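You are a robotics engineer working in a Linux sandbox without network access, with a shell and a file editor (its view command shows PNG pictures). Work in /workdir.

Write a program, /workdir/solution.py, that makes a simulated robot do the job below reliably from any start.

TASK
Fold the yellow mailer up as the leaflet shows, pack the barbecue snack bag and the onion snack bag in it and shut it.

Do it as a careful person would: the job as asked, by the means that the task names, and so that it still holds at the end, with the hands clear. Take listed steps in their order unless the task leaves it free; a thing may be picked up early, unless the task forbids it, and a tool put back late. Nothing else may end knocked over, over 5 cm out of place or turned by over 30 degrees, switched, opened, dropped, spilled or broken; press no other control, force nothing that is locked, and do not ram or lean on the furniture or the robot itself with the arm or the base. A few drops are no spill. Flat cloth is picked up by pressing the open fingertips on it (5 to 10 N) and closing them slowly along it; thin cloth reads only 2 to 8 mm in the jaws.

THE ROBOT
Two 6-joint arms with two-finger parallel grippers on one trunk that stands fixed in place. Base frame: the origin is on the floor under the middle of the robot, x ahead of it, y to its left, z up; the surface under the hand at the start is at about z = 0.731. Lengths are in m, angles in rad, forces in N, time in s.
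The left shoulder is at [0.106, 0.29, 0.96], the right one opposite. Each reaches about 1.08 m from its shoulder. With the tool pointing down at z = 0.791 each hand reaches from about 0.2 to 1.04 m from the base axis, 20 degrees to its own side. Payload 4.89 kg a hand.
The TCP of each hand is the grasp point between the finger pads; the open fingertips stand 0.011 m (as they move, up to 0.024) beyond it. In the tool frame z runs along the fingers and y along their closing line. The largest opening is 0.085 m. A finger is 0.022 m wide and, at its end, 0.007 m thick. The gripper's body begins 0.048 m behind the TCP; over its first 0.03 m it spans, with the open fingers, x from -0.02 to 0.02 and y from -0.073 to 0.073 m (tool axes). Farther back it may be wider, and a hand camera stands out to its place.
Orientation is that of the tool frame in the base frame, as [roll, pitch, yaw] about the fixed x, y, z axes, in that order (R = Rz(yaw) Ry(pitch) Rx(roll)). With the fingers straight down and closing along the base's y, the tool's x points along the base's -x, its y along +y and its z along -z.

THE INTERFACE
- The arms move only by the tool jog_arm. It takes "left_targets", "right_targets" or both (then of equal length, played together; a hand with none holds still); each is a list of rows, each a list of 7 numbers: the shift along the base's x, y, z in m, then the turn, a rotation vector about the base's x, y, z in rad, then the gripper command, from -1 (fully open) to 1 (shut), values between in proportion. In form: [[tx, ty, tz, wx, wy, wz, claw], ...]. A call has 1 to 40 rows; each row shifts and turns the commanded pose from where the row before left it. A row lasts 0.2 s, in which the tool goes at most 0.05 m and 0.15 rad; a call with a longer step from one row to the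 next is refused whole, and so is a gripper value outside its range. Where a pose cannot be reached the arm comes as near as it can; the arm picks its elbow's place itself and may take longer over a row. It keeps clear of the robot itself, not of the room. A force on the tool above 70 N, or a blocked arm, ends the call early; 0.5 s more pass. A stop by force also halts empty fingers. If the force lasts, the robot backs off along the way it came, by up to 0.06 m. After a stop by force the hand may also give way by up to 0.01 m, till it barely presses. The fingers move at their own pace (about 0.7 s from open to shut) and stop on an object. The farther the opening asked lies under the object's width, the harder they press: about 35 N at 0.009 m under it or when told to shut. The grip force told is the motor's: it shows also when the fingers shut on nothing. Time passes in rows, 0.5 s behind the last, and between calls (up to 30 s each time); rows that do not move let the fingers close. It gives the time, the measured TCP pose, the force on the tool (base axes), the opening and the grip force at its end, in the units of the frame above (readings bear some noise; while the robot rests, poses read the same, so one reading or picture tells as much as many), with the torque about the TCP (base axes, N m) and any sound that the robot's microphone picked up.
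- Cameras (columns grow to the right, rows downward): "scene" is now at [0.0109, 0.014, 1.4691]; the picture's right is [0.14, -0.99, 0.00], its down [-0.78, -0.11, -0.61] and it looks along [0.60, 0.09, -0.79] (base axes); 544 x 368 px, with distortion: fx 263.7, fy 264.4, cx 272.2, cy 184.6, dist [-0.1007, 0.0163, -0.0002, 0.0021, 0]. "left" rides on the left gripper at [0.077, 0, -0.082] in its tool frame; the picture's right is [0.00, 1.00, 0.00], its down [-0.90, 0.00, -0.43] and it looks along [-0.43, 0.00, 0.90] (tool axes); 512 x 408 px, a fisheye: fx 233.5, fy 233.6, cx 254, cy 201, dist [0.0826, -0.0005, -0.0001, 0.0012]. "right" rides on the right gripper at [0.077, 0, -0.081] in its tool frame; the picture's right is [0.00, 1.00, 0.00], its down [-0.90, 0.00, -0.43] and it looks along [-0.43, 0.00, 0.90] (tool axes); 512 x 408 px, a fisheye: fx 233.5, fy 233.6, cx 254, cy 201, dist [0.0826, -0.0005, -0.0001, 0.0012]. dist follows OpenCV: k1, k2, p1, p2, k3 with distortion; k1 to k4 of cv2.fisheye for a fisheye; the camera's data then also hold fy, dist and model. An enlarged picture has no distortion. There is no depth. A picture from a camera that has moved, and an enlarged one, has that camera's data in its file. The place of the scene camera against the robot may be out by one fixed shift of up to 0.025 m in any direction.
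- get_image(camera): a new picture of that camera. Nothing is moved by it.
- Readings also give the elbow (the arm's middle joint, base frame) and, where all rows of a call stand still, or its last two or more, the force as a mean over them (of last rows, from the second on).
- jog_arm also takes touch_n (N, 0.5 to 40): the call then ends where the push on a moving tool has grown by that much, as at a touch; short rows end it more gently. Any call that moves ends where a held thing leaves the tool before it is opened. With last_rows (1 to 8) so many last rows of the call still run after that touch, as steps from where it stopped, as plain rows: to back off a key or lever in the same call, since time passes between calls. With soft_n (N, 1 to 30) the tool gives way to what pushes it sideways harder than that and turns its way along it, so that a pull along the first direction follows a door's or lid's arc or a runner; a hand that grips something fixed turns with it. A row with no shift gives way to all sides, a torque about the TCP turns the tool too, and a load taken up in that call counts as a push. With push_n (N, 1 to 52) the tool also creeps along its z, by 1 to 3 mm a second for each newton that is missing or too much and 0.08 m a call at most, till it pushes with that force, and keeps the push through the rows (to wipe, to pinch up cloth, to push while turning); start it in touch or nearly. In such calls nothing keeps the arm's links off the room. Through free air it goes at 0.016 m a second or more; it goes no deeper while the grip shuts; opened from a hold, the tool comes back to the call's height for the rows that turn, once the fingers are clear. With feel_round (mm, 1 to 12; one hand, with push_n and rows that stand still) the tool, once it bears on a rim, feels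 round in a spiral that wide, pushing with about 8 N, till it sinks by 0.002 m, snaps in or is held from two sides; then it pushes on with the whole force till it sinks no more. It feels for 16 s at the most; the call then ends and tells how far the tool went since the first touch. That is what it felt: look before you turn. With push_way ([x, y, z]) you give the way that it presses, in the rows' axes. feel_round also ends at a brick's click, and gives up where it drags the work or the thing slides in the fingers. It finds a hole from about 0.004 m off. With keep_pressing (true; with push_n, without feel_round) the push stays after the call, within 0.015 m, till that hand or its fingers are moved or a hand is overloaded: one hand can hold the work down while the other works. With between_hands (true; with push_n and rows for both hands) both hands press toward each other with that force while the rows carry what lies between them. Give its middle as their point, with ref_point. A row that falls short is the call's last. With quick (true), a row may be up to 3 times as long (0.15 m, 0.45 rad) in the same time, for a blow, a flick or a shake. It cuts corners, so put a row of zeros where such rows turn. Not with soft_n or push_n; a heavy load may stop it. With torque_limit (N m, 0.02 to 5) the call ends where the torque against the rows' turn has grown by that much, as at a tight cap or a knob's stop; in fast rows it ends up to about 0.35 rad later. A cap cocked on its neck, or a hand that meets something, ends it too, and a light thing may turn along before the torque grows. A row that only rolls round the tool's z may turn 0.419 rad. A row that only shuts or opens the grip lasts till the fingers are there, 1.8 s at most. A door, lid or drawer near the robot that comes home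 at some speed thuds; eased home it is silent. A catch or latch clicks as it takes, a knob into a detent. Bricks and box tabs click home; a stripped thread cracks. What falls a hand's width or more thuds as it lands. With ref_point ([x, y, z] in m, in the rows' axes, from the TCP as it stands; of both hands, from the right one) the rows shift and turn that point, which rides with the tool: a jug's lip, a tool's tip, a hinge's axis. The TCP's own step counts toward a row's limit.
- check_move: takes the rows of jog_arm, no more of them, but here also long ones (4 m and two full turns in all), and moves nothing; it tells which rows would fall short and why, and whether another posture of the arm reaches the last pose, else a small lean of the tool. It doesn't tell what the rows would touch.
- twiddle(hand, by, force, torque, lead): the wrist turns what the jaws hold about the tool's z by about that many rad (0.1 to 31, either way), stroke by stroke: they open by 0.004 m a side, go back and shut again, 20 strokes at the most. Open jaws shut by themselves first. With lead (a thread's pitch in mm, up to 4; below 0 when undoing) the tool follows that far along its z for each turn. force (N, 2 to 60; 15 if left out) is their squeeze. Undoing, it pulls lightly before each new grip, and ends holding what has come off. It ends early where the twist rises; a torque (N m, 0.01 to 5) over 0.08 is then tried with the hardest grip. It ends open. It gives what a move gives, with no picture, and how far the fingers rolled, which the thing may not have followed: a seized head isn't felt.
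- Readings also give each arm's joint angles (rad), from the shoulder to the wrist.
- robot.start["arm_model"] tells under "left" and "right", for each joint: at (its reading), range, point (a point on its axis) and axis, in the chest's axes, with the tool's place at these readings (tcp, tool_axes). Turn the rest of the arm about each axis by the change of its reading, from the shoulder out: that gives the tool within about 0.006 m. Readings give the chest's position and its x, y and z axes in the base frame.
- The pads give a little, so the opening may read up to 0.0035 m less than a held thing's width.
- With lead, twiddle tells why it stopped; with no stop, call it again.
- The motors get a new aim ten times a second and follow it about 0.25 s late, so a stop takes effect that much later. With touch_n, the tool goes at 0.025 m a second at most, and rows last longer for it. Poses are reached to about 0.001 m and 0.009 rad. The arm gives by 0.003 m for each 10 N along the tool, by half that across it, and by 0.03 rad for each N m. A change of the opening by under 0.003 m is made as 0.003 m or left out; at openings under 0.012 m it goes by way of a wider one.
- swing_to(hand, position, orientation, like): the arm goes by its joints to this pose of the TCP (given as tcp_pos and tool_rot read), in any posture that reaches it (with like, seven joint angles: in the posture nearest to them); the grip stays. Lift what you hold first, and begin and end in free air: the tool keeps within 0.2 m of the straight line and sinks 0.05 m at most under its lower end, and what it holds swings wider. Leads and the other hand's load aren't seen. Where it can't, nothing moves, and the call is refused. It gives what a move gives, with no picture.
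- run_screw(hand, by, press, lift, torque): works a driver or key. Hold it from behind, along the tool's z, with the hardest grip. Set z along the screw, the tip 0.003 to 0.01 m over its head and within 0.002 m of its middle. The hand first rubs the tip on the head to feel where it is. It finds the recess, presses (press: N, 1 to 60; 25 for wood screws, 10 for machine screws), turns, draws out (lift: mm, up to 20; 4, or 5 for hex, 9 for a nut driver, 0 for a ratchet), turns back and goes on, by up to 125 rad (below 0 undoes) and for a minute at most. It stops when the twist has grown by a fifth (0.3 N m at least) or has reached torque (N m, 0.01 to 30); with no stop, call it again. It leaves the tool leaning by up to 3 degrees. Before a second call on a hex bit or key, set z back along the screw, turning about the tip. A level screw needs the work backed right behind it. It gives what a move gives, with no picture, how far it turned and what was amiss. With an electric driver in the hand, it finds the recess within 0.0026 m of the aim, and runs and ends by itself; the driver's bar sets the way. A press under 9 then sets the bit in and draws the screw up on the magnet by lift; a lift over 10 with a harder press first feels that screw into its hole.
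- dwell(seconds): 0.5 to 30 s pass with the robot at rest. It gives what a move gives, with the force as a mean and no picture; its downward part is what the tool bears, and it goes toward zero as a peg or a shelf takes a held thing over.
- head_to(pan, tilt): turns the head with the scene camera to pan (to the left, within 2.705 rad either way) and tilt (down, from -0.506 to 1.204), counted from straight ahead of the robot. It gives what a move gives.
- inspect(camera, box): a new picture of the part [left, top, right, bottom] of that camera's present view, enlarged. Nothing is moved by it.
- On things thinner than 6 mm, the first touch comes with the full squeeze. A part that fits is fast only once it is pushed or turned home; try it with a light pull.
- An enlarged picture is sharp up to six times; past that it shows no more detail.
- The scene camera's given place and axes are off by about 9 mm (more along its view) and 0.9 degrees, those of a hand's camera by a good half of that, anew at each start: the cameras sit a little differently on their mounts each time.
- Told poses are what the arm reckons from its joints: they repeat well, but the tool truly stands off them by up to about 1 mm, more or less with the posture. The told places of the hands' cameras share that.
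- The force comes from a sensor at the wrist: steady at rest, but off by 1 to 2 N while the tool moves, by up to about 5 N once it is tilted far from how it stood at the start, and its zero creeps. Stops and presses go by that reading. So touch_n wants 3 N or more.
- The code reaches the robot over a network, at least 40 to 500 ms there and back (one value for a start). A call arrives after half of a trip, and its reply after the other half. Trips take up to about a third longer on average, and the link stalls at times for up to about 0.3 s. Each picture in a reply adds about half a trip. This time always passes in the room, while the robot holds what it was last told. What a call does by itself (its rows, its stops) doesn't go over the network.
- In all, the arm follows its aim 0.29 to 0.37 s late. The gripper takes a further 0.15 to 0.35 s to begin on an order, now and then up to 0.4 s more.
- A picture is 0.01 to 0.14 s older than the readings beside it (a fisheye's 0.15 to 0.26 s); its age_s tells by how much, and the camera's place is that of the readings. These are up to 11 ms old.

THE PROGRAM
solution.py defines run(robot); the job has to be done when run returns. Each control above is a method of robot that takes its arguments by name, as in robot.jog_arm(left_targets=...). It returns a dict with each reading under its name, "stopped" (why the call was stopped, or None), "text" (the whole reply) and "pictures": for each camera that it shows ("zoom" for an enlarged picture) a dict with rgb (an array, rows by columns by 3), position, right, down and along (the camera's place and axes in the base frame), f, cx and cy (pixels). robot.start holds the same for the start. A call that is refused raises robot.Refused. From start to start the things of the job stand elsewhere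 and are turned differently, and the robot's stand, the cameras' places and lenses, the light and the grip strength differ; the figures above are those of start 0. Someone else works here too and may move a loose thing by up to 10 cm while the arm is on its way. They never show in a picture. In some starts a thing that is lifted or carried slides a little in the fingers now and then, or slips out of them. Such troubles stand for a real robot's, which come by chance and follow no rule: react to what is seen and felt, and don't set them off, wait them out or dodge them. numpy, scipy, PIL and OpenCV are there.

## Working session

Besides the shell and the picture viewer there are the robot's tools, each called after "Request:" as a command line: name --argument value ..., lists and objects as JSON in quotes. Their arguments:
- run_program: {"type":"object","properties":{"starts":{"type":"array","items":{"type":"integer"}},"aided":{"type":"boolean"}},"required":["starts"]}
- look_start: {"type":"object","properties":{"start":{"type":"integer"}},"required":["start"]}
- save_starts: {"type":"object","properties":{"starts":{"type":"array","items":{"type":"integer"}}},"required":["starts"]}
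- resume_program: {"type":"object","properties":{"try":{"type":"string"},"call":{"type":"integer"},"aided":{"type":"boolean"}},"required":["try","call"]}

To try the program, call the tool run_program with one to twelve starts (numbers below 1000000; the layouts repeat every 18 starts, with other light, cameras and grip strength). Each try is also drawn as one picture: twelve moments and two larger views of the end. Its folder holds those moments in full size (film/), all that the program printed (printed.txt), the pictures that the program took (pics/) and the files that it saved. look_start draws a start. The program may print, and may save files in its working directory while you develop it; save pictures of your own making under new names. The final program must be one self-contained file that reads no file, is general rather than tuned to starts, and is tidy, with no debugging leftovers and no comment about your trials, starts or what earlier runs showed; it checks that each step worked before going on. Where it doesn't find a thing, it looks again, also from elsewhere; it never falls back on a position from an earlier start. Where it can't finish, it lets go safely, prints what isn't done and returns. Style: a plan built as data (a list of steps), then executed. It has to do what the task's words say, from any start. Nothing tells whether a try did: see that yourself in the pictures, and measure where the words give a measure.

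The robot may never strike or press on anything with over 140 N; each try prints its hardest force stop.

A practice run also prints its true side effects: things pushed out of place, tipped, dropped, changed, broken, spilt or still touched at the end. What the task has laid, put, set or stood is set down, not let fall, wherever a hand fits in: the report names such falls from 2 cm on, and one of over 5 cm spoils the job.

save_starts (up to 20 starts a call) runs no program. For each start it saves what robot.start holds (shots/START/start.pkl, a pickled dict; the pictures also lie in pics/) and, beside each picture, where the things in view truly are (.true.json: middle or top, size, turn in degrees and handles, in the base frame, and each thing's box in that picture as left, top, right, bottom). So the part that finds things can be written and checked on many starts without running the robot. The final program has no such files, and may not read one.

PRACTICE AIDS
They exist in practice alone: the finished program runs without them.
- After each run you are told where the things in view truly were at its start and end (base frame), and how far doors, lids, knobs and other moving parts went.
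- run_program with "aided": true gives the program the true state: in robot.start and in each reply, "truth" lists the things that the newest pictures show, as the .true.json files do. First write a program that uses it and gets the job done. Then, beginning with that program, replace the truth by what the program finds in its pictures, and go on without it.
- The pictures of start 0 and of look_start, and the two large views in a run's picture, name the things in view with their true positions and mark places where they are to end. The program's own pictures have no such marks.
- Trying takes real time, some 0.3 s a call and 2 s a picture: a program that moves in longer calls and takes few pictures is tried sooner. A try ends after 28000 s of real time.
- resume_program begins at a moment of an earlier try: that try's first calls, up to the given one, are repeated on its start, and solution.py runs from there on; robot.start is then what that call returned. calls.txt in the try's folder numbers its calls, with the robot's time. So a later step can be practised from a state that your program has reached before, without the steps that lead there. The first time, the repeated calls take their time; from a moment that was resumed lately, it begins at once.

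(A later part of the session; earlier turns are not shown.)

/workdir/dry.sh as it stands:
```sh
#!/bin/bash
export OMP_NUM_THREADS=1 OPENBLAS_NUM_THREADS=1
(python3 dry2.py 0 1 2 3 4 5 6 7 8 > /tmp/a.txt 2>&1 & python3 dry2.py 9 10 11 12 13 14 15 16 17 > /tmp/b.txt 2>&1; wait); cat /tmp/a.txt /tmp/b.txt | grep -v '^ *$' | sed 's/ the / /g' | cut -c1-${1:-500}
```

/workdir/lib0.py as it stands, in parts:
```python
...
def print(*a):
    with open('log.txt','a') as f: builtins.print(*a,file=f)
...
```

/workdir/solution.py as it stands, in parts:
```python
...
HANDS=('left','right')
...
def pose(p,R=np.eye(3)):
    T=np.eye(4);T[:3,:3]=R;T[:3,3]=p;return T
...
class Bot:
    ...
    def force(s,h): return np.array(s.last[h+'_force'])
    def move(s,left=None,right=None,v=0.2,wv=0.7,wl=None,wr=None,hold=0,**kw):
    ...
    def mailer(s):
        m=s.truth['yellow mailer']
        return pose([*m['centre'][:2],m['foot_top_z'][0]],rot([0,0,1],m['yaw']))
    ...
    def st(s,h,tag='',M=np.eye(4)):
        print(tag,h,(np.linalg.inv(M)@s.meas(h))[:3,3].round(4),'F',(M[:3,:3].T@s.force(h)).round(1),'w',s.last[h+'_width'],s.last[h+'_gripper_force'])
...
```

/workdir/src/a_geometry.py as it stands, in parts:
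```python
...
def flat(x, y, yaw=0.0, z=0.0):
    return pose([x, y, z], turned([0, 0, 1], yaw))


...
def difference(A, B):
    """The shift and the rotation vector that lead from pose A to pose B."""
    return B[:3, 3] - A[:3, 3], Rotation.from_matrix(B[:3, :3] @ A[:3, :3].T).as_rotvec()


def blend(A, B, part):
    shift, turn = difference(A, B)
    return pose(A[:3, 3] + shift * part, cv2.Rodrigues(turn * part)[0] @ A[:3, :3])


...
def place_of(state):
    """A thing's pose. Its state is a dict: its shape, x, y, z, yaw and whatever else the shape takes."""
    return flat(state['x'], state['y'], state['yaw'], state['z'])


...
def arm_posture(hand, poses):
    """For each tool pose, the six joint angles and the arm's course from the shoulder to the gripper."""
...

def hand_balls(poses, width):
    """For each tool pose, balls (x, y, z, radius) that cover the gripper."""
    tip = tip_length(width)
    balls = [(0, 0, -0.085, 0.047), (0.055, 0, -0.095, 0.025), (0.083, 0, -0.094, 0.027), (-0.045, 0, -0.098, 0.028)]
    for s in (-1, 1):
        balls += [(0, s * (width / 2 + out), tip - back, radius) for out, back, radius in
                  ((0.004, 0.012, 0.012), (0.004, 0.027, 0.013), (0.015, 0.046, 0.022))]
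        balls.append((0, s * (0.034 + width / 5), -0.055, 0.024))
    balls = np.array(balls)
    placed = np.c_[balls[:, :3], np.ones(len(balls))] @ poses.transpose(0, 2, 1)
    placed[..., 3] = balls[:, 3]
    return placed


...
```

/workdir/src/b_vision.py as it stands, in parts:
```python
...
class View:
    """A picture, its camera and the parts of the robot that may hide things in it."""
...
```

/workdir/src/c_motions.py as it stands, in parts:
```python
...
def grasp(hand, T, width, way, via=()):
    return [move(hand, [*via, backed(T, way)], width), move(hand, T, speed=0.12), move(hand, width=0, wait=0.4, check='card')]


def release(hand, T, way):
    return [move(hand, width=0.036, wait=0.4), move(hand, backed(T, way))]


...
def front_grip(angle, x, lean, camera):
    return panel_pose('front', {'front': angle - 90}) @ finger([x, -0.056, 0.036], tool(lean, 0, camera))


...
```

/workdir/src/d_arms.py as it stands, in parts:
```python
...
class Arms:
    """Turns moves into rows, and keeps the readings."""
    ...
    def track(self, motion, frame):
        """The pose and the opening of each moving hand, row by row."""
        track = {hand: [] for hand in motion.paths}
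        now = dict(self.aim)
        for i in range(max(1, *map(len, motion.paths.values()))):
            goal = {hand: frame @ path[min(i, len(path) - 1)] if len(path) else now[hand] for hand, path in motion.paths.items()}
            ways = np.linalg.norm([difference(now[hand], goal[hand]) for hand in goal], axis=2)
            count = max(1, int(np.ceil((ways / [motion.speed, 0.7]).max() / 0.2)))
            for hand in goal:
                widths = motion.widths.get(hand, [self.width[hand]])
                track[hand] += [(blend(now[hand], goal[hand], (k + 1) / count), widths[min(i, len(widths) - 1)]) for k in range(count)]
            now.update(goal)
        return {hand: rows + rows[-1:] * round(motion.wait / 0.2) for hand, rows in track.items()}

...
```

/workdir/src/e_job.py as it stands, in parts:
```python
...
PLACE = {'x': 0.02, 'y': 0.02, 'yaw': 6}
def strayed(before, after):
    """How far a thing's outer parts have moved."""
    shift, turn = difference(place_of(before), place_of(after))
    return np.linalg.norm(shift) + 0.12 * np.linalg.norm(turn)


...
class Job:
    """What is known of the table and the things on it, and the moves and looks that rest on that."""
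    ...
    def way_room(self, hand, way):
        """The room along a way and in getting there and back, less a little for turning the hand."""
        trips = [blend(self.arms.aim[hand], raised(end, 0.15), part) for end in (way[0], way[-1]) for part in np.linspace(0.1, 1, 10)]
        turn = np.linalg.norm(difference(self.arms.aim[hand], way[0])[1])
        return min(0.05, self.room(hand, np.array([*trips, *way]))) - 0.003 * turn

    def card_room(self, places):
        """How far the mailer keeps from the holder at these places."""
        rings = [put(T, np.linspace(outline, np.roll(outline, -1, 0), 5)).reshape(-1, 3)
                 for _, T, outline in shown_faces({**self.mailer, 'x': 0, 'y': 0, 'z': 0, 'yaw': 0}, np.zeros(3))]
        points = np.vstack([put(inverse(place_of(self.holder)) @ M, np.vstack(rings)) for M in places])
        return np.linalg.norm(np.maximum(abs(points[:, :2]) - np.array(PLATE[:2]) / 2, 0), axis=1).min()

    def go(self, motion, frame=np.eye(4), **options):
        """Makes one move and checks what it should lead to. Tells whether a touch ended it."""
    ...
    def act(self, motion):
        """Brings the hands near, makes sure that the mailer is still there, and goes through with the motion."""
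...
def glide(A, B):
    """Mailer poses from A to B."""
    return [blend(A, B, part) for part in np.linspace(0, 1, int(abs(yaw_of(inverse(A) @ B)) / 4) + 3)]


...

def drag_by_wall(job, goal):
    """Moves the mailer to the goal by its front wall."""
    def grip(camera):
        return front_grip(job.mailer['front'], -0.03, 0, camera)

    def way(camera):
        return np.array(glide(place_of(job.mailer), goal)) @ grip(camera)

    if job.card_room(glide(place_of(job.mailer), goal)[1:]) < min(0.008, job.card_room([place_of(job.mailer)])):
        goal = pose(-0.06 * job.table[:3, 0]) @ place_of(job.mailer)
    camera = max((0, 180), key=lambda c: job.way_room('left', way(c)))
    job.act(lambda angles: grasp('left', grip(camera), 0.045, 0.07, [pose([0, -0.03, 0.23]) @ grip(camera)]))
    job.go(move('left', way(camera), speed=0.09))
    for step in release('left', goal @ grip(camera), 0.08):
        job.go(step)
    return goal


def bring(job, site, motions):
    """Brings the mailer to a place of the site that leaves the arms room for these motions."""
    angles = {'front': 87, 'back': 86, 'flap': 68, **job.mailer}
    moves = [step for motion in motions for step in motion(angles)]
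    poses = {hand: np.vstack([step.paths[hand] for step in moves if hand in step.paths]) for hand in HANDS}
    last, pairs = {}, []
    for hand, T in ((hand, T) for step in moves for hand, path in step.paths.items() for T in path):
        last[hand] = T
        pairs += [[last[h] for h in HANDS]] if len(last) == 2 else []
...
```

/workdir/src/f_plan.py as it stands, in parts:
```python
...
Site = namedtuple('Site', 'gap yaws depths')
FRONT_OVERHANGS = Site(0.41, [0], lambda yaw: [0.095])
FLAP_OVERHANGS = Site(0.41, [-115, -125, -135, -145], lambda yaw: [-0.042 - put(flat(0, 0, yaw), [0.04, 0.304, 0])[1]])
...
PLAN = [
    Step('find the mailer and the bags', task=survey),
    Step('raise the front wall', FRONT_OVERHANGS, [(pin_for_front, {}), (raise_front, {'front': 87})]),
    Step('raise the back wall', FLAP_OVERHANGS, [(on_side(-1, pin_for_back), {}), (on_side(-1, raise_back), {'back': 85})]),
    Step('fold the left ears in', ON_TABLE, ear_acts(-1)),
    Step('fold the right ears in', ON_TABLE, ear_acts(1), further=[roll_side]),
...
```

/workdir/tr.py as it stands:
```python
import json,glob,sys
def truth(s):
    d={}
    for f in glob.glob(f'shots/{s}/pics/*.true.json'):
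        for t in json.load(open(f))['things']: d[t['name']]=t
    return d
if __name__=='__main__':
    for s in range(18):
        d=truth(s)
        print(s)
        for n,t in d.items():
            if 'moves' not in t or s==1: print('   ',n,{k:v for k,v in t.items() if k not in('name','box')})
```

```bash
cd /workdir && sed -n 80,140p lib0.py; python3 -c "
from tr import truth
for k,v in truth(1).items(): print(k,v)
" | cut -c1-420 | head -12; cat runs/041_start13/log.txt | cut -c1-400 | tail -12; cat runs/041_start13/printed.txt | tail
```

```text
        return pose([*m['centre'][:2],m['foot_top_z'][0]],rot([0,0,1],m['yaw']))
    def ang(s,tag=''):
        m=s.fresh.get('yellow mailer',{})
        print(tag,'t=%.1f'%s.last['clock'],m.get('centre'),m.get('yaw'),m.get('tilt'),{k:v['now'] for k,v in s.fresh.items() if abs(v.get('now',0))>0.5})
    def st(s,h,tag='',M=np.eye(4)):
        print(tag,h,(np.linalg.inv(M)@s.meas(h))[:3,3].round(4),'F',(M[:3,:3].T@s.force(h)).round(1),'w',s.last[h+'_width'],s.last[h+'_gripper_force'])
TIP=0.024
def tip(p,z,x,l=TIP):
    R=axes(z,x);return pose(np.asarray(p,float)-l*R[:,2],R)
yellow mailer {'name': 'yellow mailer', 'centre': [0.578, 0.194, 0.739], 'size': [0.171, 0.112, 0.002], 'yaw': -92.0, 'tilt': 0, 'foot_top_z': [0.738, 0.74], 'box': [133, 128, 237, 198]}
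barbecue snack bag {'name': 'barbecue snack bag', 'centre': [0.612, -0.114, 0.806], 'size': [0.064, 0.026, 0.098], 'yaw': -38.0, 'tilt': 1, 'foot_top_z': [0.756, 0.855], 'box': [13, 181, 47, 225]}
yellow mailer inside {'name': 'yellow mailer inside', 'top': [0.582, 0.194, 0.74], 'size': [0.132, 0.086], 'yaw': -92.0}
onion snack bag {'name': 'onion snack bag', 'centre': [0.652, -0.062, 0.806], 'size': [0.064, 0.026, 0.098], 'yaw': -37.0, 'tilt': 1, 'foot_top_z': [0.756, 0.855], 'box': [36, 200, 73, 248]}
wooden bag holder {'name': 'wooden bag holder', 'centre': [0.631, -0.088, 0.763], 'size': [0.09, 0.124, 0.048], 'yaw': -38.0, 'tilt': 1, 'foot_top_z': [0.738, 0.788], 'box': [33, 158, 94, 233]}
yellow mailer left outer wall {'name': 'yellow mailer left outer wall', 'centre': [0.582, 0.316, 0.739], 'moves': 'turns', 'axis': [1.0, -0.04, 0.0], 'pivot': [0.581, 0.28, 0.739], 'now': 0.0, 'shut_open': [90.0, 0.0], 'box': [236, 131, 284, 199]}
yellow mailer left front ear {'name': 'yellow mailer left front ear', 'centre': [0.492, 0.306, 0.739], 'handles': [[0.496, 0.324, 0.739]], 'moves': 'turns', 'axis': [1.0, -0.04, 0.0], 'pivot': [0.488, 0.281, 0.739], 'now': -0.0, 'shut_open': [90.0, 0.0], 'box': [234, 87, 270, 132]}
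yellow mailer left wall top {'name': 'yellow mailer left wall top', 'centre': [0.584, 0.354, 0.739], 'moves': 'turns', 'axis': [1.0, -0.04, 0.0], 'pivot': [0.584, 0.351, 0.739], 'now': -0.0, 'shut_open': [90.0, 0.0], 'box': [277, 136, 286, 197]}
yellow mailer left inner wall {'name': 'yellow mailer left inner wall', 'centre': [0.585, 0.392, 0.739], 'handles': [[0.586, 0.42, 0.739]], 'moves': 'turns', 'axis': [1.0, -0.04, 0.0], 'pivot': [0.584, 0.356, 0.739], 'now': -0.0, 'shut_open': [90.0, 0.0], 'box': [280, 136, 329, 198]}
yellow mailer right inner wall {'name': 'yellow mailer right inner wall', 'centre': [0.57, -0.004, 0.739], 'handles': [[0.569, -0.032, 0.739]], 'moves': 'turns', 'axis': [-1.0, 0.04, 0.0], 'pivot': [0.571, 0.031, 0.739], 'now': -0.0, 'shut_open': [90.0, 0.0], 'box': [66, 135, 111, 192]}
yellow mailer front wall {'name': 'yellow mailer front wall', 'centre': [0.486, 0.197, 0.739], 'moves': 'turns', 'axis': [0.04, 1.0, 0.0], 'pivot': [0.522, 0.196, 0.739], 'now': -0.0, 'shut_open': [90.0, 0.0], 'box': [128, 82, 236, 137]}
yellow mailer left back ear {'name': 'yellow mailer left back ear', 'centre': [0.672, 0.299, 0.739], 'handles': [[0.669, 0.318, 0.739]], 'moves': 'turns', 'axis': [1.0, -0.04, 0.0], 'pivot': [0.673, 0.274, 0.739], 'now': 0.0, 'shut_open': [90.0, 0.0], 'box': [234, 197, 264, 231]}
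 left [-0.0148 -0.0398  0.104 ] F [0.3 1.2 0.6] w 0.0759 1.7
75 [93.1, 89.2, 102.8, 72.8] 0
 left [-0.0149 -0.0452  0.0992] F [-0.2  0.3  0.3] w 0.0756 0.9
83 [93.0, 89.2, 96.8, 82.0] 0
 left [-0.0142 -0.048   0.0936] F [ 0.3 -1.2  1.4] w 0.0753 0.0
88 [92.7, 89.3, 92.1, 87.6] 0
 left [-0.014  -0.0484  0.09  ] F [0.2 0.7 1.3] w 0.0756 0.8
91 [92.5, 89.3, 88.7, 91.0] 0
 left [-0.0141 -0.0484  0.0863] F [-0.1  0.2  0.9] w 0.0756 0.0
view t=484.9 [0.628, 0.208, 0.727] -94.0 0 {'left wall top': 89.3, 'left front ear': 89.5, 'left lid wing': 92.5, 'left outer wall': 89.6, 'left inner wall': 90.1, 'lid': 91.0, 'front wall': 89.3, 'tuck flap': 88.7, 'back wall': 91.1, 'right wall top': 89.2, 'right lid wing': 89.2}
view t=495.7 [0.628, 0.208, 0.727] -94.0 0 {'left wall top': 89.3, 'left front ear': 89.5, 'left lid wing': 92.5, 'left outer wall': 89.6, 'left inner wall': 90.1, 'lid': 91.0, 'front wall': 89.3, 'tuck flap': 88.7, 'back wall': 91.1, 'right wall top': 89.2, 'right lid wing': 89.2}
## None 495.7
```

```bash
cd /workdir && python3 - <<'EOF'
import re
p='src/e_job.py';s=open(p).read()
old=s[s.index('def drag_by_wall'):s.index('def bring')]
new='''def drag_by_wall(job, goal):
    """Moves the mailer to the goal by its front wall, first away from the holder if it needs room to turn."""
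    def grip(camera):
        return front_grip(job.mailer['front'], -0.03, 0, camera)

    def way(camera):
        now = place_of(job.mailer)
        least = min(0.012, job.card_room([now, goal]) - 0.001)
        for aside in np.arange(0, 0.2, 0.02):
            via = pose(-aside * job.table[:3, 0]) @ now
            places = glide(now, via) * int(aside > 0) + glide(via, goal)
            if job.card_room(places) > least:
                break
        return np.array(places) @ grip(camera)

    camera = max((0, 180), key=lambda c: job.way_room('left', way(c)))
    job.act(lambda angles: grasp('left', grip(camera), 0.045, 0.07, [pose([0, -0.03, 0.23]) @ grip(camera)]))
    job.go(move('left', way(camera), speed=0.09))
    for step in release('left', goal @ grip(camera), 0.08):
        job.go(step)
    return goal


'''
s=s.replace(old,new);open(p,'w').write(s)
p='src/f_plan.py';s=open(p).read()
s=s.replace("FRONT_OVERHANGS = Site(0.41,","FRONT_OVERHANGS = Site(0.32,");open(p,'w').write(s)
EOF
cat > z_dev.py <<'EOF'


# ================================================================ DEV
import pickle as _pk, base64 as _b64, time as _time, traceback as _tb, zlib as _zl
np.set_printoptions(precision=3,suppress=True,linewidth=250)
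def LOG(*a):
    with open('log.txt','a') as f: print(*a,file=f)
_D={'n':RESUME_CALL,'truth':{},'fresh':{},'clock':0,'looks':0}
_call0=Arms.call
def _call(self,control,**k):
    _D['n']+=1
    r=_call0(self,control,**k)
    _D['clock']=r.get('clock',_D['clock'])
    t=r.get('truth')
    if t:
        if isinstance(t,dict): t=t.get('things',[])
        f={x['name'].replace('yellow mailer ',''):x for x in t};_D['truth'].update(f)
        if control in('get_image','inspect'): _D['fresh'].update(f)
    if control=='jog_arm':
        _D['fresh']={}
        extra=[l[:150] for l in r['text'].split('\n') if not l.startswith(('stops so far','left_','right_','chest','head','clock','left joints','right joints')) and 'changed by as much' not in l]
        F=[round(float(np.linalg.norm(self.force(h))),1) for h in HANDS]
        if extra or max(F)>8: LOG('     >',_D['n'],'F',F,'w',r['left_width'],r['right_width'],*extra)
    return r
Arms.call=_call
def _short(n): return n.replace(' wall','').replace('right ','R').replace('left ','L').replace(' ear','E').replace('lid wing','wing').replace('tuck ','')
def _plain(st): return {k:(v.__name__ if k=='shape' else v) for k,v in st.items()} if st else st
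def _live(st): return {k:(globals()[v] if k=='shape' else v) for k,v in st.items()} if st else st
def _vdump(v): return (v.camera,{k:(np.asarray(x,np.uint8) if k=='rgb' else x) for k,x in v.data.items()},v.balls,v.grey)
_loc0=Job.locate
def _loc(job,state,spreads,*a,**k):
    found,views=_loc0(job,state,spreads,*a,**k)
    kind=state['shape'].__name__[:6];t=_D['fresh'].get({'mailer':'yellow mailer','holder':'wooden bag holder'}.get(kind));st=found or state
    sh=[fit([v],st,{'x':1e-6},[0.003])[2] for v in views]
    msg='  look %d t=%.0f %s %s %s'%(_D['n'],_D['clock'],kind,'' if found else 'LOST',' '.join('%d/%d'%(x.sum(),len(x)) for x in sh))
    msg+=' moved %.1f'%(1000*strayed(state,st))
    if t:
        msg+=' err %.1f %.1f %.1f yaw %.1f'%(1000*(st['x']-t['centre'][0]),1000*(st['y']-t['centre'][1]),1000*(st['z']-t['foot_top_z'][0]),(st['yaw']-t['yaw']+90)%180-90)
    msg+=' '+' '.join('%s=%.0f'%(_short(str(n)),st.get(n,0)) for n in spreads if n not in PLACE)
    if kind=='mailer' and len(views)>1: msg+=' | '+' '.join('%s=%.0f'%(_short(n),v['now']) for n,v in sorted(_D['fresh'].items()) if abs(v.get('now',0))>2)
    LOG(msg)
    _pk.dump((_plain(state),_plain(found),spreads,[_vdump(v) for v in views],dict(_D['fresh']),job.table,_plain(job.mailer),_plain(job.holder)),open('look%04d.pkl'%_D['n'],'wb'))
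    return found,views
Job.locate=_loc
_perform0=perform
def perform(job,step):
    i=FULL_PLAN.index(step)
    LOG('## step',i,step.name,'call',_D['n'],'t=%.0f'%_D['clock'])
    keep={k:(_plain(v) if isinstance(v,dict) and 'shape' in v else v) for k,v in vars(job).items() if k not in('arms','wide')}
    w=job.wide and _vdump(job.wide)
    if w: w[1]['rgb']=w[1]['rgb']*0
    _pk.dump((_D['n'],keep,w,job.arms.aim,job.arms.width),open('step%02d.pkl'%i,'wb'))
    if i>=STOP_AT: raise SystemExit
    try: return _perform0(job,step)
    except Trouble as e:
        LOG('TROUBLE',_D['n'],e,[f.name for f in _tb.extract_tb(e.__traceback__)][2:]);raise
_init0=Job.__init__
def _init(job,robot):
    _init0(job,robot);_D['job']=job
    if RESUME:
        n,keep,w,job.arms.aim,job.arms.width=_pk.loads(_zl.decompress(_b64.b64decode(RESUME)))
        for k,v in keep.items(): setattr(job,k,_live(v) if isinstance(v,dict) and 'shape' in v else v)
        if w: job.wide=View(*w[:3])
Job.__init__=_init
_run0=run
FULL_PLAN=list(PLAN)
def run(robot):
    del PLAN[:FIRST]
    try: _run0(robot)
    except SystemExit: pass
    except Trouble as e: print('trouble',e)
    job=_D['job']
    for c in('scene','left','right'): job.arms.call('get_image',camera=c)
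    LOG('END t=%.0f'%_D['clock'],' '.join('%s=%.0f'%(_short(n),v['now']) for n,v in sorted(_D['truth'].items()) if abs(v.get('now',0))>2))
EOF
cat > build.py <<'EOF'
"""build.py final | dev [stop] | resume RUN STEP [stop]"""
import sys,glob,base64,pickle,zlib,os
s=''.join(open(f).read() for f in sorted(glob.glob('/workdir/src/[a-y]_*.py')))
a=sys.argv[1:]
if a[0]!='final':
    R,first,call,stop='',0,0,99
    if a[0]=='resume':
        d=glob.glob(f'/workdir/runs/{int(a[1]):03d}_*')[0];first=int(a[2]);b=open(f'{d}/step{first:02d}.pkl','rb').read()
        call=pickle.loads(b)[0];R=base64.b64encode(zlib.compress(b)).decode();print(os.path.basename(d),'call',call);a=a[2:]
    if a[1:]: stop=int(a[1])
    s+=f'\nRESUME={R!r}\nFIRST={first}\nRESUME_CALL={call}\nSTOP_AT={stop}\n'+open('/workdir/z_dev.py').read()
    if os.path.exists('/workdir/z_extra.py'): s+=open('/workdir/z_extra.py').read()
open('/workdir/solution.py','w').write(s);compile(s,'s','exec')
EOF
./dry.sh 400; python3 build.py dev
```

```text
0 564s cpu 3 0.32,0.09,0 | 0.41,0.23,-145 | 0.48,0.17,0 | 0.39,0.09,-16 | | | 0.27,0.13,-32 | | | |
1 541s cpu 3 0.32,0.09,0 | 0.44,0.20,-135 | 0.45,0.13,-8 | 0.33,0.09,-32 | | | | | | |
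2 544s cpu 3 0.35,0.09,0 | 0.53,0.20,-135 | 0.54,0.09,-8 | 0.54,0.09,16 | | | | | | |
3 564s cpu 4 0.32,0.09,0 | 0.50,0.17,-125 | 0.33,0.09,-8 | 0.54,0.09,16 | | | 0.42,0.09,8 | | | |
4 552s cpu 4 0.38,0.09,0 | 0.44,0.20,-135 | 0.51,0.13,-8 | 0.45,0.09,-24 | | | 0.30,0.09,-24 | | | |
5 564s cpu 4 0.32,0.10,0 | 0.41,0.23,-145 | 0.51,0.17,0 | 0.48,0.09,-8 | | | 0.30,0.13,-16 | | | |
6 542s cpu 3 0.38,0.10,0 | 0.44,0.17,-125 | 0.45,0.09,-16 | 0.39,0.09,-24 | | | | | | |
7 563s cpu 5 0.38,0.09,0 | 0.44,0.23,-145 | 0.45,0.13,-8 | 0.54,0.09,16 | | | 0.36,0.13,-16 | | | |
8 575s cpu 5 0.41,0.10,0 | 0.44,0.20,-135 | 0.36,0.13,0 | 0.45,0.09,16 | 0.45,0.09,-8 | | 0.30,0.09,-8 | | | |
9 546s cpu 3 0.32,0.10,0 | 0.41,0.23,-145 | 0.33,0.09,-16 | 0.33,0.09,-24 | | | | | | |
10 562s cpu 3 0.40,0.17,-89 0.41,0.09,0 | 0.44,0.20,-135 | 0.45,0.09,-16 | 0.42,0.09,-24 | | | | | | |
     raise front wall:slide_blank r joint 5; raise front wall:park r joint -38; raise front wall:act2 l room 1; raise front wall:slide_blank l room 1
11 544s cpu 3 0.41,0.09,0 | 0.41,0.23,-145 | 0.54,0.13,-8 | 0.42,0.09,-32 | | | | | | |
12 559s cpu 4 0.35,0.10,0 | 0.53,0.17,-125 | 0.51,0.09,-8 | 0.54,0.09,16 | | | 0.51,0.09,16 | | | |
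13 540s cpu 3 0.32,0.10,0 | 0.47,0.17,-125 | 0.48,0.09,-16 | 0.42,0.09,-24 | | | | | | |
14 554s cpu 5 0.32,0.09,0 | 0.47,0.23,-145 | 0.27,0.09,-32 | 0.36,0.09,-32 | | | 0.33,0.13,-40 | | | |
     fold left ears in:act3 l joint 9; fold left ears in:act5 l room 10; fold right ears in:act3 arms1/30 7; fold right ears in:act3 arms1/23 3; fold wings and the:act4 arms1/23 4
15 546s cpu 3 0.44,0.10,0 | 0.50,0.23,-145 | 0.51,0.09,-16 | 0.54,0.09,16 | | | | | | |
16 531s cpu 2 0.35,0.09,0 | 0.50,0.20,-135 | 0.51,0.09,-16 | | | | | | | |
17 559s cpu 4 0.35,0.09,0 | 0.41,0.23,-145 | 0.54,0.17,0 | 0.36,0.09,-32 | | | 0.33,0.13,-32 | | | |
```

```bash
cd /workdir && python3 - <<'EOF'
p='src/a_geometry.py';s=open(p).read()
s=s.replace('''def hand_balls(poses, width):''','''def detour(hand, A, B):
    """The full turn, if any, that takes the wrist round the other way from A to B, to keep it off its stop."""
    rolls = arm_posture(hand, np.array([blend(A, B, part) for part in np.linspace(0, 1, 7)]))[0][:, 5]
    return np.round(np.diff(rolls) / (2 * np.pi)).sum() * (360 if hand == 'right' else -360)


def hand_balls(poses, width):''');open(p,'w').write(s)
p='src/d_arms.py';s=open(p).read()
old=s[s.index("            ways = np.linalg.norm([difference(now"):s.index("            now.update(goal)")]
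new='''            extra = {hand: detour(hand, now[hand], goal[hand]) for hand in goal}
            ways = [np.linalg.norm(difference(now[hand], goal[hand]), axis=1) + [0, np.radians(abs(extra[hand]))] for hand in goal]
            count = max(1, int(np.ceil(np.max(np.divide(ways, [motion.speed, 0.7])) / 0.2)))
            for hand in goal:
                widths = motion.widths.get(hand, [self.width[hand]])
                track[hand] += [(blend(now[hand], goal[hand], part) @ flat(0, 0, extra[hand] * part), widths[min(i, len(widths) - 1)])
                                for part in np.arange(1, count + 1) / count]
'''
s=s.replace(old,new);open(p,'w').write(s)
EOF
python3 dry2.py 10; python3 build.py dev
```

```text
10 562s cpu 3 0.40,0.17,-89 0.41,0.09,0 | 0.44,0.20,-135 | 0.45,0.09,-16 | 0.42,0.09,-24 | | | | | | |
     raise the front wall:slide_blank r joint 5; raise the front wall:park r joint -38; raise the front wall:act2 l room 1; raise the front wall:slide_blank l room 1
```

Request:
run_program --starts '[13,4]' --aided true

```text
start 13: the program ran to its end; ended at 609 s after 319 calls; force stops 0; side effects: none; picture: runs/042_start13/film.png
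truly, at the start (base frame, m): yellow mailer middle [0.649, 0.031, 0.727], turned -105.0 degrees; barbecue snack bag middle [0.675, -0.269, 0.793], turned 85.0 degrees; yellow mailer inside top [0.653, 0.03, 0.728], turned -105.0 degrees; onion snack bag middle [0.609, -0.263, 0.793], turned 85.0 degrees; bag spout middle [0.771, -0.448, 0.759], turned -96.0 degrees; yellow mailer left front ear middle [0.589, 0.158, 0.727], turned to -0.0 degrees (shut 90.0, open 0.0); yellow mailer front wall middle [0.561, 0.054, 0.727], turned to 0.0 degrees (shut 90.0, open 0.0); wooden bag holder middle [0.642, -0.266, 0.75], turned 85.0 degrees; spacer sleeve middle [0.818, -0.523, 0.794], turned -96.0 degrees; yellow mailer left outer wall middle [0.68, 0.149, 0.727], turned to -0.0 degrees (shut 90.0, open 0.0); yellow mailer left wall top middle [0.689, 0.186, 0.727], turned to 0.0 degrees (shut 90.0, open 0.0); yellow mailer left inner wall middle [0.699, 0.222, 0.727], turned to 0.0 degrees (shut 90.0, open 0.0); yellow mailer right front ear middle [0.535, -0.051, 0.727], turned to -0.0 degrees (shut 90.0, open 0.0); yellow mailer left back ear middle [0.764, 0.113, 0.727], turned to 0.0 degrees (shut 90.0, open 0.0); yellow mailer right inner wall middle [0.599, -0.161, 0.727], turned to 0.0 degrees (shut 90.0, open 0.0); yellow mailer back wall middle [0.738, 0.008, 0.727], turned to -0.0 degrees (shut 90.0, open 0.0)
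truly, at the end (base frame, m): yellow mailer middle [0.595, 0.169, 0.727], turned -119.0 degrees; wooden bag holder middle [0.642, -0.266, 0.75], turned 85.0 degrees; yellow mailer left wall top middle [0.635, 0.243, 0.8], turned to 88.2 degrees (shut 90.0, open 0.0); yellow mailer left lid wing middle [0.632, 0.238, 0.773], turned to 89.2 degrees (shut 90.0, open 0.0); yellow mailer left outer wall middle [0.636, 0.245, 0.764], turned to 89.6 degrees (shut 90.0, open 0.0); yellow mailer left inner wall middle [0.634, 0.24, 0.764], turned to 91.3 degrees (shut 90.0, open 0.0); yellow mailer lid middle [0.595, 0.169, 0.8], turned to 88.5 degrees (shut 90.0, open 0.0); yellow mailer right wall top middle [0.555, 0.096, 0.8], turned to 89.3 degrees (shut 90.0, open 0.0); yellow mailer tuck flap middle [0.547, 0.195, 0.767], turned to 91.1 degrees (shut 90.0, open 0.0); yellow mailer front wall middle [0.546, 0.196, 0.763], turned to 89.3 degrees (shut 90.0, open 0.0); yellow mailer right outer wall middle [0.554, 0.094, 0.764], turned to 89.6 degrees (shut 90.0, open 0.0); yellow mailer right lid wing middle [0.557, 0.101, 0.773], turned to 89.2 degrees (shut 90.0, open 0.0); yellow mailer right inner wall middle [0.556, 0.098, 0.764], turned to 90.1 degrees (shut 90.0, open 0.0); yellow mailer right front ear middle [0.527, 0.111, 0.762], turned to 89.5 degrees (shut 90.0, open 0.0); bag spout middle [0.771, -0.448, 0.759], turned -96.0 degrees; yellow mailer back wall middle [0.644, 0.143, 0.764], turned to 91.1 degrees (shut 90.0, open 0.0)
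truly, parts that move: yellow mailer left front ear turns from 90 (shut) to 0 (open) degrees: -0 at the start, -27.7 to 148.3 on the way, 89.5 at the end; yellow mailer front wall turns from 90 (shut) to 0 (open) degrees: 0 at the start, 0 to 150.1 on the way, 89.3 at the end; yellow mailer left outer wall turns from 90 (shut) to 0 (open) degrees: -0 at the start, -0 to 90.3 on the way, 89.6 at the end; yellow mailer left wall top turns from 90 (shut) to 0 (open) degrees: 0 at the start, 0 to 104.2 on the way, 88.2 at the end; yellow mailer left inner wall turns from 90 (shut) to 0 (open) degrees: 0 at the start, 0 to 102.2 on the way, 91.3 at the end; yellow mailer right front ear turns from 90 (shut) to 0 (open) degrees: -0 at the start, -27.7 to 144.1 on the way, 89.5 at the end; yellow mailer left back ear turns from 90 (shut) to 0 (open) degrees: 0 at the start, -13.5 to 152.5 on the way, 89.5 at the end; yellow mailer right inner wall turns from 90 (shut) to 0 (open) degrees: 0 at the start, 0 to 103 on the way, 90.1 at the end

start 4: the program ran to its end; ended at 384 s after 194 calls; force stops 0; side effects: order lid is still touched; order left dust is still touched; order right roll is still touched; picture: runs/042_start4/film.png
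truly, at the start (base frame, m): yellow mailer middle [0.637, 0.327, 0.727], turned -80.0 degrees; barbecue snack bag middle [0.721, -0.083, 0.793], turned 37.0 degrees; yellow mailer inside top [0.641, 0.327, 0.728], turned -80.0 degrees; onion snack bag middle [0.682, -0.03, 0.793], turned 37.0 degrees; yellow mailer left outer wall middle [0.615, 0.447, 0.727], turned to -0.0 degrees (shut 90.0, open 0.0); yellow mailer left front ear middle [0.528, 0.417, 0.727], turned to -0.0 degrees (shut 90.0, open 0.0); yellow mailer left wall top middle [0.608, 0.484, 0.727], turned to 0.0 degrees (shut 90.0, open 0.0); yellow mailer left inner wall middle [0.601, 0.521, 0.727], turned to 0.0 degrees (shut 90.0, open 0.0); yellow mailer front wall middle [0.547, 0.31, 0.727], turned to 0.0 degrees (shut 90.0, open 0.0); yellow mailer left back ear middle [0.706, 0.449, 0.727], turned to 0.0 degrees (shut 90.0, open 0.0); yellow mailer back wall middle [0.727, 0.343, 0.727], turned to -0.0 degrees (shut 90.0, open 0.0); wooden bag holder middle [0.702, -0.056, 0.75], turned 37.0 degrees; yellow mailer left lid wing middle [0.798, 0.463, 0.727], turned to 0.0 degrees (shut 90.0, open 0.0); yellow mailer right front ear middle [0.567, 0.204, 0.727], turned to -0.0 degrees (shut 90.0, open 0.0); yellow mailer right outer wall middle [0.659, 0.207, 0.727], turned to -0.0 degrees (shut 90.0, open 0.0); yellow mailer lid middle [0.817, 0.359, 0.727], turned to 0.0 degrees (shut 90.0, open 0.0)
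truly, at the end (base frame, m): yellow mailer middle [0.539, 0.34, 0.727], turned -102.0 degrees; barbecue snack bag middle [0.721, -0.083, 0.793], turned 37.0 degrees; yellow mailer inside top [0.543, 0.339, 0.728], turned -102.0 degrees; onion snack bag middle [0.682, -0.03, 0.793], turned 37.0 degrees; yellow mailer right wall top middle [0.522, 0.258, 0.8], turned to 86.8 degrees (shut 90.0, open 0.0); yellow mailer left lid wing middle [0.617, 0.431, 0.855], turned to -0.2 degrees (shut 90.0, open 0.0); yellow mailer right inner wall middle [0.523, 0.261, 0.764], turned to 92.6 degrees (shut 90.0, open 0.0); yellow mailer right outer wall middle [0.522, 0.256, 0.764], turned to 89.6 degrees (shut 90.0, open 0.0); yellow mailer right front ear middle [0.489, 0.265, 0.763], turned to 89.5 degrees (shut 90.0, open 0.0); yellow mailer right back ear middle [0.553, 0.252, 0.762], turned to 89.5 degrees (shut 90.0, open 0.0); yellow mailer right lid wing middle [0.575, 0.226, 0.855], turned to -0.0 degrees (shut 90.0, open 0.0); yellow mailer lid middle [0.596, 0.328, 0.854], turned to 1.5 degrees (shut 90.0, open 0.0); yellow mailer tuck flap middle [0.596, 0.328, 0.942], turned to 0.9 degrees (shut 90.0, open 0.0); yellow mailer front wall middle [0.482, 0.352, 0.763], turned to 86.2 degrees (shut 90.0, open 0.0); yellow mailer back wall middle [0.595, 0.328, 0.764], turned to 88.4 degrees (shut 90.0, open 0.0); yellow mailer left back ear middle [0.587, 0.415, 0.763], turned to 91.3 degrees (shut 90.0, open 0.0)
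truly, parts that move: yellow mailer left outer wall turns from 90 (shut) to 0 (open) degrees: -0 at the start, -0 to 2.9 on the way, 2.6 at the end; yellow mailer left front ear turns from 90 (shut) to 0 (open) degrees: -0 at the start, -27.7 to 146.8 on the way, 85.8 at the end; yellow mailer left wall top turns from 90 (shut) to 0 (open) degrees: 0 at the start, 0 to 1.1 on the way, 1.1 at the end; yellow mailer left inner wall turns from 90 (shut) to 0 (open) degrees: 0 at the start, 0 to 0 on the way, -0 at the end; yellow mailer front wall turns from 90 (shut) to 0 (open) degrees: 0 at the start, 0 to 149.4 on the way, 86.2 at the end; yellow mailer left back ear turns from 90 (shut) to 0 (open) degrees: 0 at the start, -14.5 to 155.9 on the way, 91.3 at the end; yellow mailer back wall turns from 90 (shut) to 0 (open) degrees: -0 at the start, -0 to 147.6 on the way, 88.4 at the end; yellow mailer left lid wing turns from 90 (shut) to 0 (open) degrees: 0 at the start, -0.2 to 0.3 on the way, -0.2 at the end
trouble the tabs did not click home
```

```bash
cd /workdir; cut -c1-260 runs/042_start13/log.txt
```

```text
## step 0 find the mailer and the bags call 0 t=0
  look 24 t=39 holder  156/198 moved 14.7 err 1.7 1.6 0.1 yaw -0.7 ('lean', -1)=-6 ('lean', 1)=4
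## step 1 raise the front wall call 25 t=42
  look 27 t=45 mailer  257/259 moved 0.1 err -0.4 -0.2 0.1 yaw 0.5 
  look 33 t=55 mailer  314/376 moved 6.1 err -0.7 -0.0 -0.9 yaw 0.5 
  look 35 t=59 mailer  270/335 moved 0.1 err -0.7 -0.1 -0.9 yaw 0.5 
     > 37 F [17.6, 0.4] w 0.0515 0.0
     > 38 F [17.6, 0.7] w 0.0515 0.0
  look 39 t=66 mailer  238/265 moved 0.2 err -0.5 -0.0 0.1 yaw 0.5 
     > 40 F [17.7, 0.7] w 0.0515 0.0
     > 41 F [17.1, 2.8] w 0.0521 0.0
     > 42 F [16.7, 6.5] w 0.0521 0.0
     > 43 F [16.7, 6.1] w 0.0521 0.0
     > 44 F [16.9, 1.5] w 0.0521 0.0
     > 45 F [1.0, 1.2] w 0.0496 0.0 stopped in row 3 (left hand): the held thing left the tool; the commanded pose is now the measured one
  look 49 t=88 mailer  260/275 283/308 268/285 moved 4.2 err -0.2 -0.3 0.1 yaw 0.4 front=86 | front=88 LfrontE=-13 RfrontE=-13
## step 2 raise the back wall call 50 t=93
  look 52 t=97 mailer  252/284 moved 0.1 err -0.3 -0.2 0.1 yaw 0.4 front=87
  look 59 t=115 mailer  283/373 moved 1.3 err -1.4 -0.8 0.1 yaw -0.2 front=87
  look 61 t=118 mailer  269/362 moved 0.2 err -1.3 -0.8 0.1 yaw -0.2 front=87
     > 63 F [16.9, 0.4] w 0.0515 0.0
     > 64 F [16.8, 0.6] w 0.0515 0.0
  look 65 t=125 mailer  265/353 moved 0.2 err -1.1 -0.7 0.1 yaw -0.3 front=87
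     > 66 F [17.0, 0.9] w 0.0515 0.0
     > 67 F [17.0, 2.1] w 0.0515 0.0
     > 68 F [16.7, 3.9] w 0.0515 0.0
     > 69 F [16.4, 3.6] w 0.0515 0.0
     > 70 F [17.1, 0.9] w 0.0515 0.0
     > 71 F [1.7, 1.0] w 0.0501 0.0 stopped in row 3 (left hand): the held thing left the tool; the commanded pose is now the measured one
  look 75 t=153 mailer  273/285 157/196 242/274 moved 1.7 err -1.5 0.5 0.1 yaw -0.0 front=86 back=85 | back=84 front=87 LfrontE=-13 RfrontE=-13
## step 3 fold the left ears in call 76 t=158
  look 78 t=162 mailer  294/314 moved 1.2 err -1.8 -0.5 0.1 yaw -0.1 front=87 back=85
  look 85 t=178 mailer  348/396 moved 0.8 err -1.3 -2.3 0.1 yaw -0.1 front=87 back=84
  look 87 t=182 mailer  249/293 moved 0.7 err -1.7 -2.1 0.1 yaw -0.2 front=87 back=84
  look 92 t=190 mailer  240/286 moved 1.7 err -1.1 -1.3 0.1 yaw -0.3 front=87 back=84
  look 101 t=208 mailer  256/283 175/183 224/331 moved 1.7 err -0.3 -1.0 0.1 yaw -0.2 front=87 back=83 | front=87 LfrontE=87 RfrontE=-13
  look 103 t=211 mailer  359/384 moved 1.7 err -0.6 -2.5 0.1 yaw -0.0 front=87 back=84
  look 108 t=218 mailer  336/366 moved 3.4 err -0.6 -1.6 0.1 yaw 0.1 front=88 back=90
  look 118 t=237 mailer  354/388 205/215 246/313 moved 0.6 err 0.2 -2.1 0.1 yaw 0.1 front=86 back=87 | back=85 front=87 LbackE=89 LfrontE=87
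## step 4 fold the right ears in call 119 t=242
  look 121 t=246 mailer  277/313 moved 1.1 err -0.7 -2.4 0.1 yaw 0.1 front=86 back=87
  look 128 t=258 mailer  336/383 moved 2.3 err -0.6 -1.6 0.1 yaw 0.0 front=87 back=86
  look 130 t=263 mailer  293/342 moved 0.1 err -0.6 -1.7 0.1 yaw 0.0 front=88 back=86
  look 135 t=270 mailer  166/169 moved 3.9 err 0.9 -2.5 -0.9 yaw 0.5 front=87 back=86
  look 145 t=289 mailer  288/314 163/273 169/174 moved 3.7 err -0.7 -1.1 0.1 yaw 0.1 front=86 back=85 | front=87 LbackE=89 LfrontE=87 RfrontE=84
  look 147 t=292 mailer  291/319 moved 0.8 err -0.7 -1.8 0.1 yaw 0.1 front=87 back=85
  look 152 t=300 mailer  320/351 moved 1.2 err -0.7 -1.8 0.1 yaw 0.2 front=89 back=90
  look 161 t=318 mailer  344/375 200/272 193/198 moved 2.6 err -0.8 0.1 0.1 yaw 0.1 front=86 back=87 | back=86 front=87 LbackE=89 RbackE=87 RfrontE=84
## step 5 roll the right side wall in and lock it call 162 t=323
  look 164 t=327 mailer  364/395 moved 1.3 err -1.1 -0.8 0.1 yaw 0.2 front=87 back=87
  look 169 t=334 mailer  338/367 moved 0.7 err -0.8 -1.5 0.1 yaw 0.4 front=88 back=90
     > 184 F [1.2, 6.3] w 0.002 0.0 heard: click, click
  look 190 t=373 mailer  234/267 326/410 263/288 moved 0.9 err 0.8 -0.0 0.1 yaw 0.4 front=84 back=89 | front=87 LbackE=89 LfrontE=87 RbackE=90 RfrontE=90 Rinner=90 Router=90 Rtop=89
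## step 6 roll the left side wall in and lock it call 191 t=378
  look 193 t=381 mailer  331/333 moved 1.5 err 0.3 -1.0 0.1 yaw 0.2 front=85 back=90
  look 198 t=389 mailer  313/313 moved 2.1 err 0.5 0.1 0.1 yaw 0.3 front=87 back=90
     > 214 F [3.1, 1.0] w 0.0 0.002 heard: click, click
  look 220 t=426 mailer  308/313 275/279 306/319 moved 2.0 err 0.1 -0.5 0.1 yaw 0.5 front=88 back=90 | LbackE=90 LfrontE=90 Linner=91 Louter=90 Ltop=88 RbackE=90 Router=90 Rtop=89
## step 7 pack the barbecue snack bag call 221 t=430
  look 224 t=434 holder  163/194 174/194 moved 1.7 err 0.5 1.0 0.1 yaw -0.5 ('lean', -1)=-5 ('lean', 1)=4
  look 233 t=447 mailer  232/235 236/244 moved 4.7 err 0.6 -0.6 0.1 yaw 0.2 front=89 back=90 | back=89 front=89 Ltop=88 RbackE=90 RfrontE=90 Rinner=90 Router=90 Rtop=89
  look 240 t=460 mailer  234/235 174/174 moved 2.5 err 0.3 0.0 0.1 yaw 0.5 front=89 back=90 | back=89 front=89 LfrontE=90 Linner=91 Ltop=88 RfrontE=90 Rinner=90 Rtop=89
## step 8 pack the onion snack bag call 241 t=463
  look 244 t=467 holder  158/172 164/194 moved 0.8 err -0.0 1.1 0.1 yaw -0.6 ('lean', 1)=9
  look 253 t=481 mailer  253/285 237/255 moved 0.6 err 0.7 0.2 0.1 yaw 0.6 front=89 back=90 | back=89 front=89 LbackE=90 LfrontE=90 Linner=91 Louter=90 Ltop=88 Rtop=89
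  look 260 t=494 mailer  232/233 179/179 moved 2.6 err 0.5 0.1 0.1 yaw 0.3 front=89 back=90 | back=89 front=89 LfrontE=90 Linner=91 Ltop=88 RfrontE=90 Rinner=90 Rtop=89
## step 9 fold the wings and the tuck flap in call 261 t=497
  look 263 t=501 mailer  312/315 moved 1.3 err 0.1 -0.8 0.1 yaw 0.2 front=89 back=91
  look 268 t=509 mailer  289/291 moved 0.8 err 0.2 -1.5 0.1 yaw 0.4 front=89 back=91
  look 275 t=524 mailer  233/235 324/390 316/327 moved 1.6 err 0.4 0.3 0.1 yaw 0.3 front=88 back=90 | back=90 front=89 LbackE=90 LfrontE=90 Linner=91 Louter=90 Ltop=88 Rwing=89 Rtop=89
  look 277 t=526 mailer  291/292 moved 1.3 err 0.0 -0.6 0.1 yaw 0.2 front=89 back=91
  look 283 t=538 mailer  233/233 332/395 371/380 moved 1.0 err 0.5 -0.3 0.1 yaw 0.4 front=88 back=90 | back=90 front=89 LbackE=90 LfrontE=90 Linner=91 Louter=90 Ltop=88 Rwing=89 Rtop=89 flap=67
  look 285 t=543 mailer  158/158 moved 1.7 err -0.3 -0.7 0.1 yaw -0.0 front=89 back=91
  look 291 t=554 mailer  142/143 moved 0.2 err -0.2 -0.5 0.1 yaw -0.0 front=89 back=91
  look 300 t=572 mailer  168/169 222/353 329/333 moved 0.7 err 0.3 -0.1 0.1 yaw 0.0 front=89 back=91 | LfrontE=90 Linner=91 Lwing=92 Louter=90 Ltop=88 RfrontE=90 Rinner=90 Rwing=89 Router=90 Rtop=89 flap=67
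## step 10 shut the lid call 301 t=577
  look 303 t=580 mailer  196/196 moved 1.5 err 0.1 -1.0 0.1 yaw 0.3 front=89 back=91
     > 305 F [0.7, 11.3] w 0.0 0.0403
     > 306 F [0.6, 11.2] w 0.0459 0.0403
  look 307 t=587 mailer  202/202 moved 0.4 err -0.1 -1.1 0.1 yaw 0.4 front=89 back=91
     > 308 F [3.1, 10.8] w 0.0473 0.0403
     > 309 F [1.5, 10.9] w 0.0764 0.0403
     > 310 F [0.9, 10.6] w 0.0756 0.0403
     > 311 F [0.7, 10.4] w 0.0756 0.0403
  look 315 t=604 mailer  131/131 193/202 188/200 moved 1.9 err 0.1 -0.3 0.1 yaw -0.1 front=88 back=92 | front=89 LfrontE=90 Linner=91 Lwing=89 Louter=90 Ltop=88 lid=88 RfrontE=90 Rinner=90 Rwing=89 Router=90 Rtop=89 flap=91
END t=609 back=91 front=89 LbackE=90 LfrontE=90 Linner=91 Lwing=89 Louter=90 Ltop=88 lid=88 RbackE=90 RfrontE=90 Rinner=90 Rwing=89 Router=90 Rtop=89 flap=91
```

```bash
cd /workdir && cut -c1-260 runs/042_start4/log.txt | grep -v "moved 0\.[0-9] err[^|]*$"
```

```text
## step 0 find the mailer and the bags call 0 t=0
  look 24 t=41 holder  186/206 moved 9.2 err 0.1 2.7 0.5 yaw -0.5 ('lean', -1)=-4 ('lean', 1)=-4
## step 1 raise the front wall call 25 t=44
  look 33 t=56 mailer  328/378 moved 14.1 err 0.1 0.6 0.5 yaw -0.4 
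  look 41 t=68 mailer  323/377 moved 9.8 err 0.6 0.8 0.5 yaw -0.3 
     > 45 F [18.9, 0.6] w 0.0512 0.0
     > 46 F [18.7, 0.9] w 0.0516 0.0
     > 48 F [19.4, 0.4] w 0.0516 0.0
     > 49 F [19.3, 1.5] w 0.0516 0.0
     > 50 F [18.6, 5.6] w 0.0516 0.0
     > 51 F [18.2, 5.5] w 0.0516 0.0
     > 52 F [18.5, 0.6] w 0.0516 0.0
     > 53 F [1.3, 0.9] w 0.0499 0.0 stopped in row 3 (left hand): the held thing left the tool; the commanded pose is now the measured one
  look 57 t=100 mailer  237/253 293/324 273/291 moved 5.1 err -0.3 1.1 0.5 yaw -0.1 front=87 | front=88 LfrontE=-12 RfrontE=-12
## step 2 raise the back wall call 58 t=105
  look 67 t=127 mailer  291/373 moved 2.0 err 0.3 1.0 0.5 yaw -0.4 front=88
     > 71 F [20.3, 0.3] w 0.0512 0.0
     > 72 F [20.2, 1.1] w 0.0516 0.0
     > 74 F [20.8, 0.8] w 0.0516 0.0
     > 75 F [21.0, 0.8] w 0.0516 0.0
     > 76 F [20.2, 4.0] w 0.0512 0.0
     > 77 F [20.2, 4.1] w 0.0512 0.0
     > 78 F [20.8, 0.7] w 0.0512 0.0
     > 79 F [1.8, 0.2] w 0.0499 0.0 stopped in row 3 (left hand): the held thing left the tool; the commanded pose is now the measured one
  look 83 t=166 mailer  238/243 170/204 268/277 moved 1.2 err -1.2 0.4 0.5 yaw -0.4 front=85 back=86 | back=85 front=85 LfrontE=-12 RfrontE=-12
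## step 3 fold the left ears in call 84 t=170
  look 93 t=193 mailer  355/389 moved 1.8 err 1.1 0.0 0.5 yaw -0.1 front=85 back=85
  look 100 t=204 mailer  259/288 moved 1.6 err 0.3 0.0 0.5 yaw -0.7 front=87 back=85
  look 109 t=223 mailer  292/305 173/181 254/327 moved 1.6 err -0.5 1.0 0.5 yaw -0.5 front=85 back=84 | front=87 LfrontE=86 RfrontE=-12
  look 111 t=226 mailer  365/382 moved 1.9 err 0.9 -0.2 0.5 yaw -0.5 front=87 back=84
  look 116 t=233 mailer  325/339 moved 1.6 err 1.0 -0.0 0.5 yaw 0.2 front=87 back=90
  look 125 t=251 mailer  355/371 192/219 189/313 moved 1.4 err 1.0 0.3 0.5 yaw 0.3 front=85 back=87 | back=86 front=87 LbackE=92 LfrontE=86
## step 4 fold the right ears in call 126 t=256
  look 135 t=273 mailer  335/383 moved 4.4 err 1.1 0.1 0.5 yaw 0.3 front=86 back=85
  look 142 t=285 mailer  160/160 moved 4.0 err 1.3 -1.3 0.5 yaw 0.5 front=87 back=85
  look 152 t=304 mailer  290/311 144/261 167/181 moved 2.4 err -0.2 0.2 0.5 yaw 0.1 front=87 back=85 | front=87 LbackE=91 LfrontE=86 RfrontE=85
  look 159 t=314 mailer  324/350 moved 1.2 err 1.3 0.5 0.5 yaw 0.3 front=90 back=90
  look 168 t=333 mailer  350/376 162/197 174/194 moved 0.8 err 1.1 0.9 0.5 yaw 0.2 front=85 back=87 | back=86 front=87 LbackE=91 RbackE=88 RfrontE=85
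## step 5 roll the right side wall in and lock it call 169 t=338
TROUBLE 191 the tabs did not click home ['act', 'go']
END t=384 back=88 front=86 LbackE=91 LfrontE=86 Louter=3 RbackE=90 RfrontE=90 Rinner=93 Router=90 Rtop=87
```

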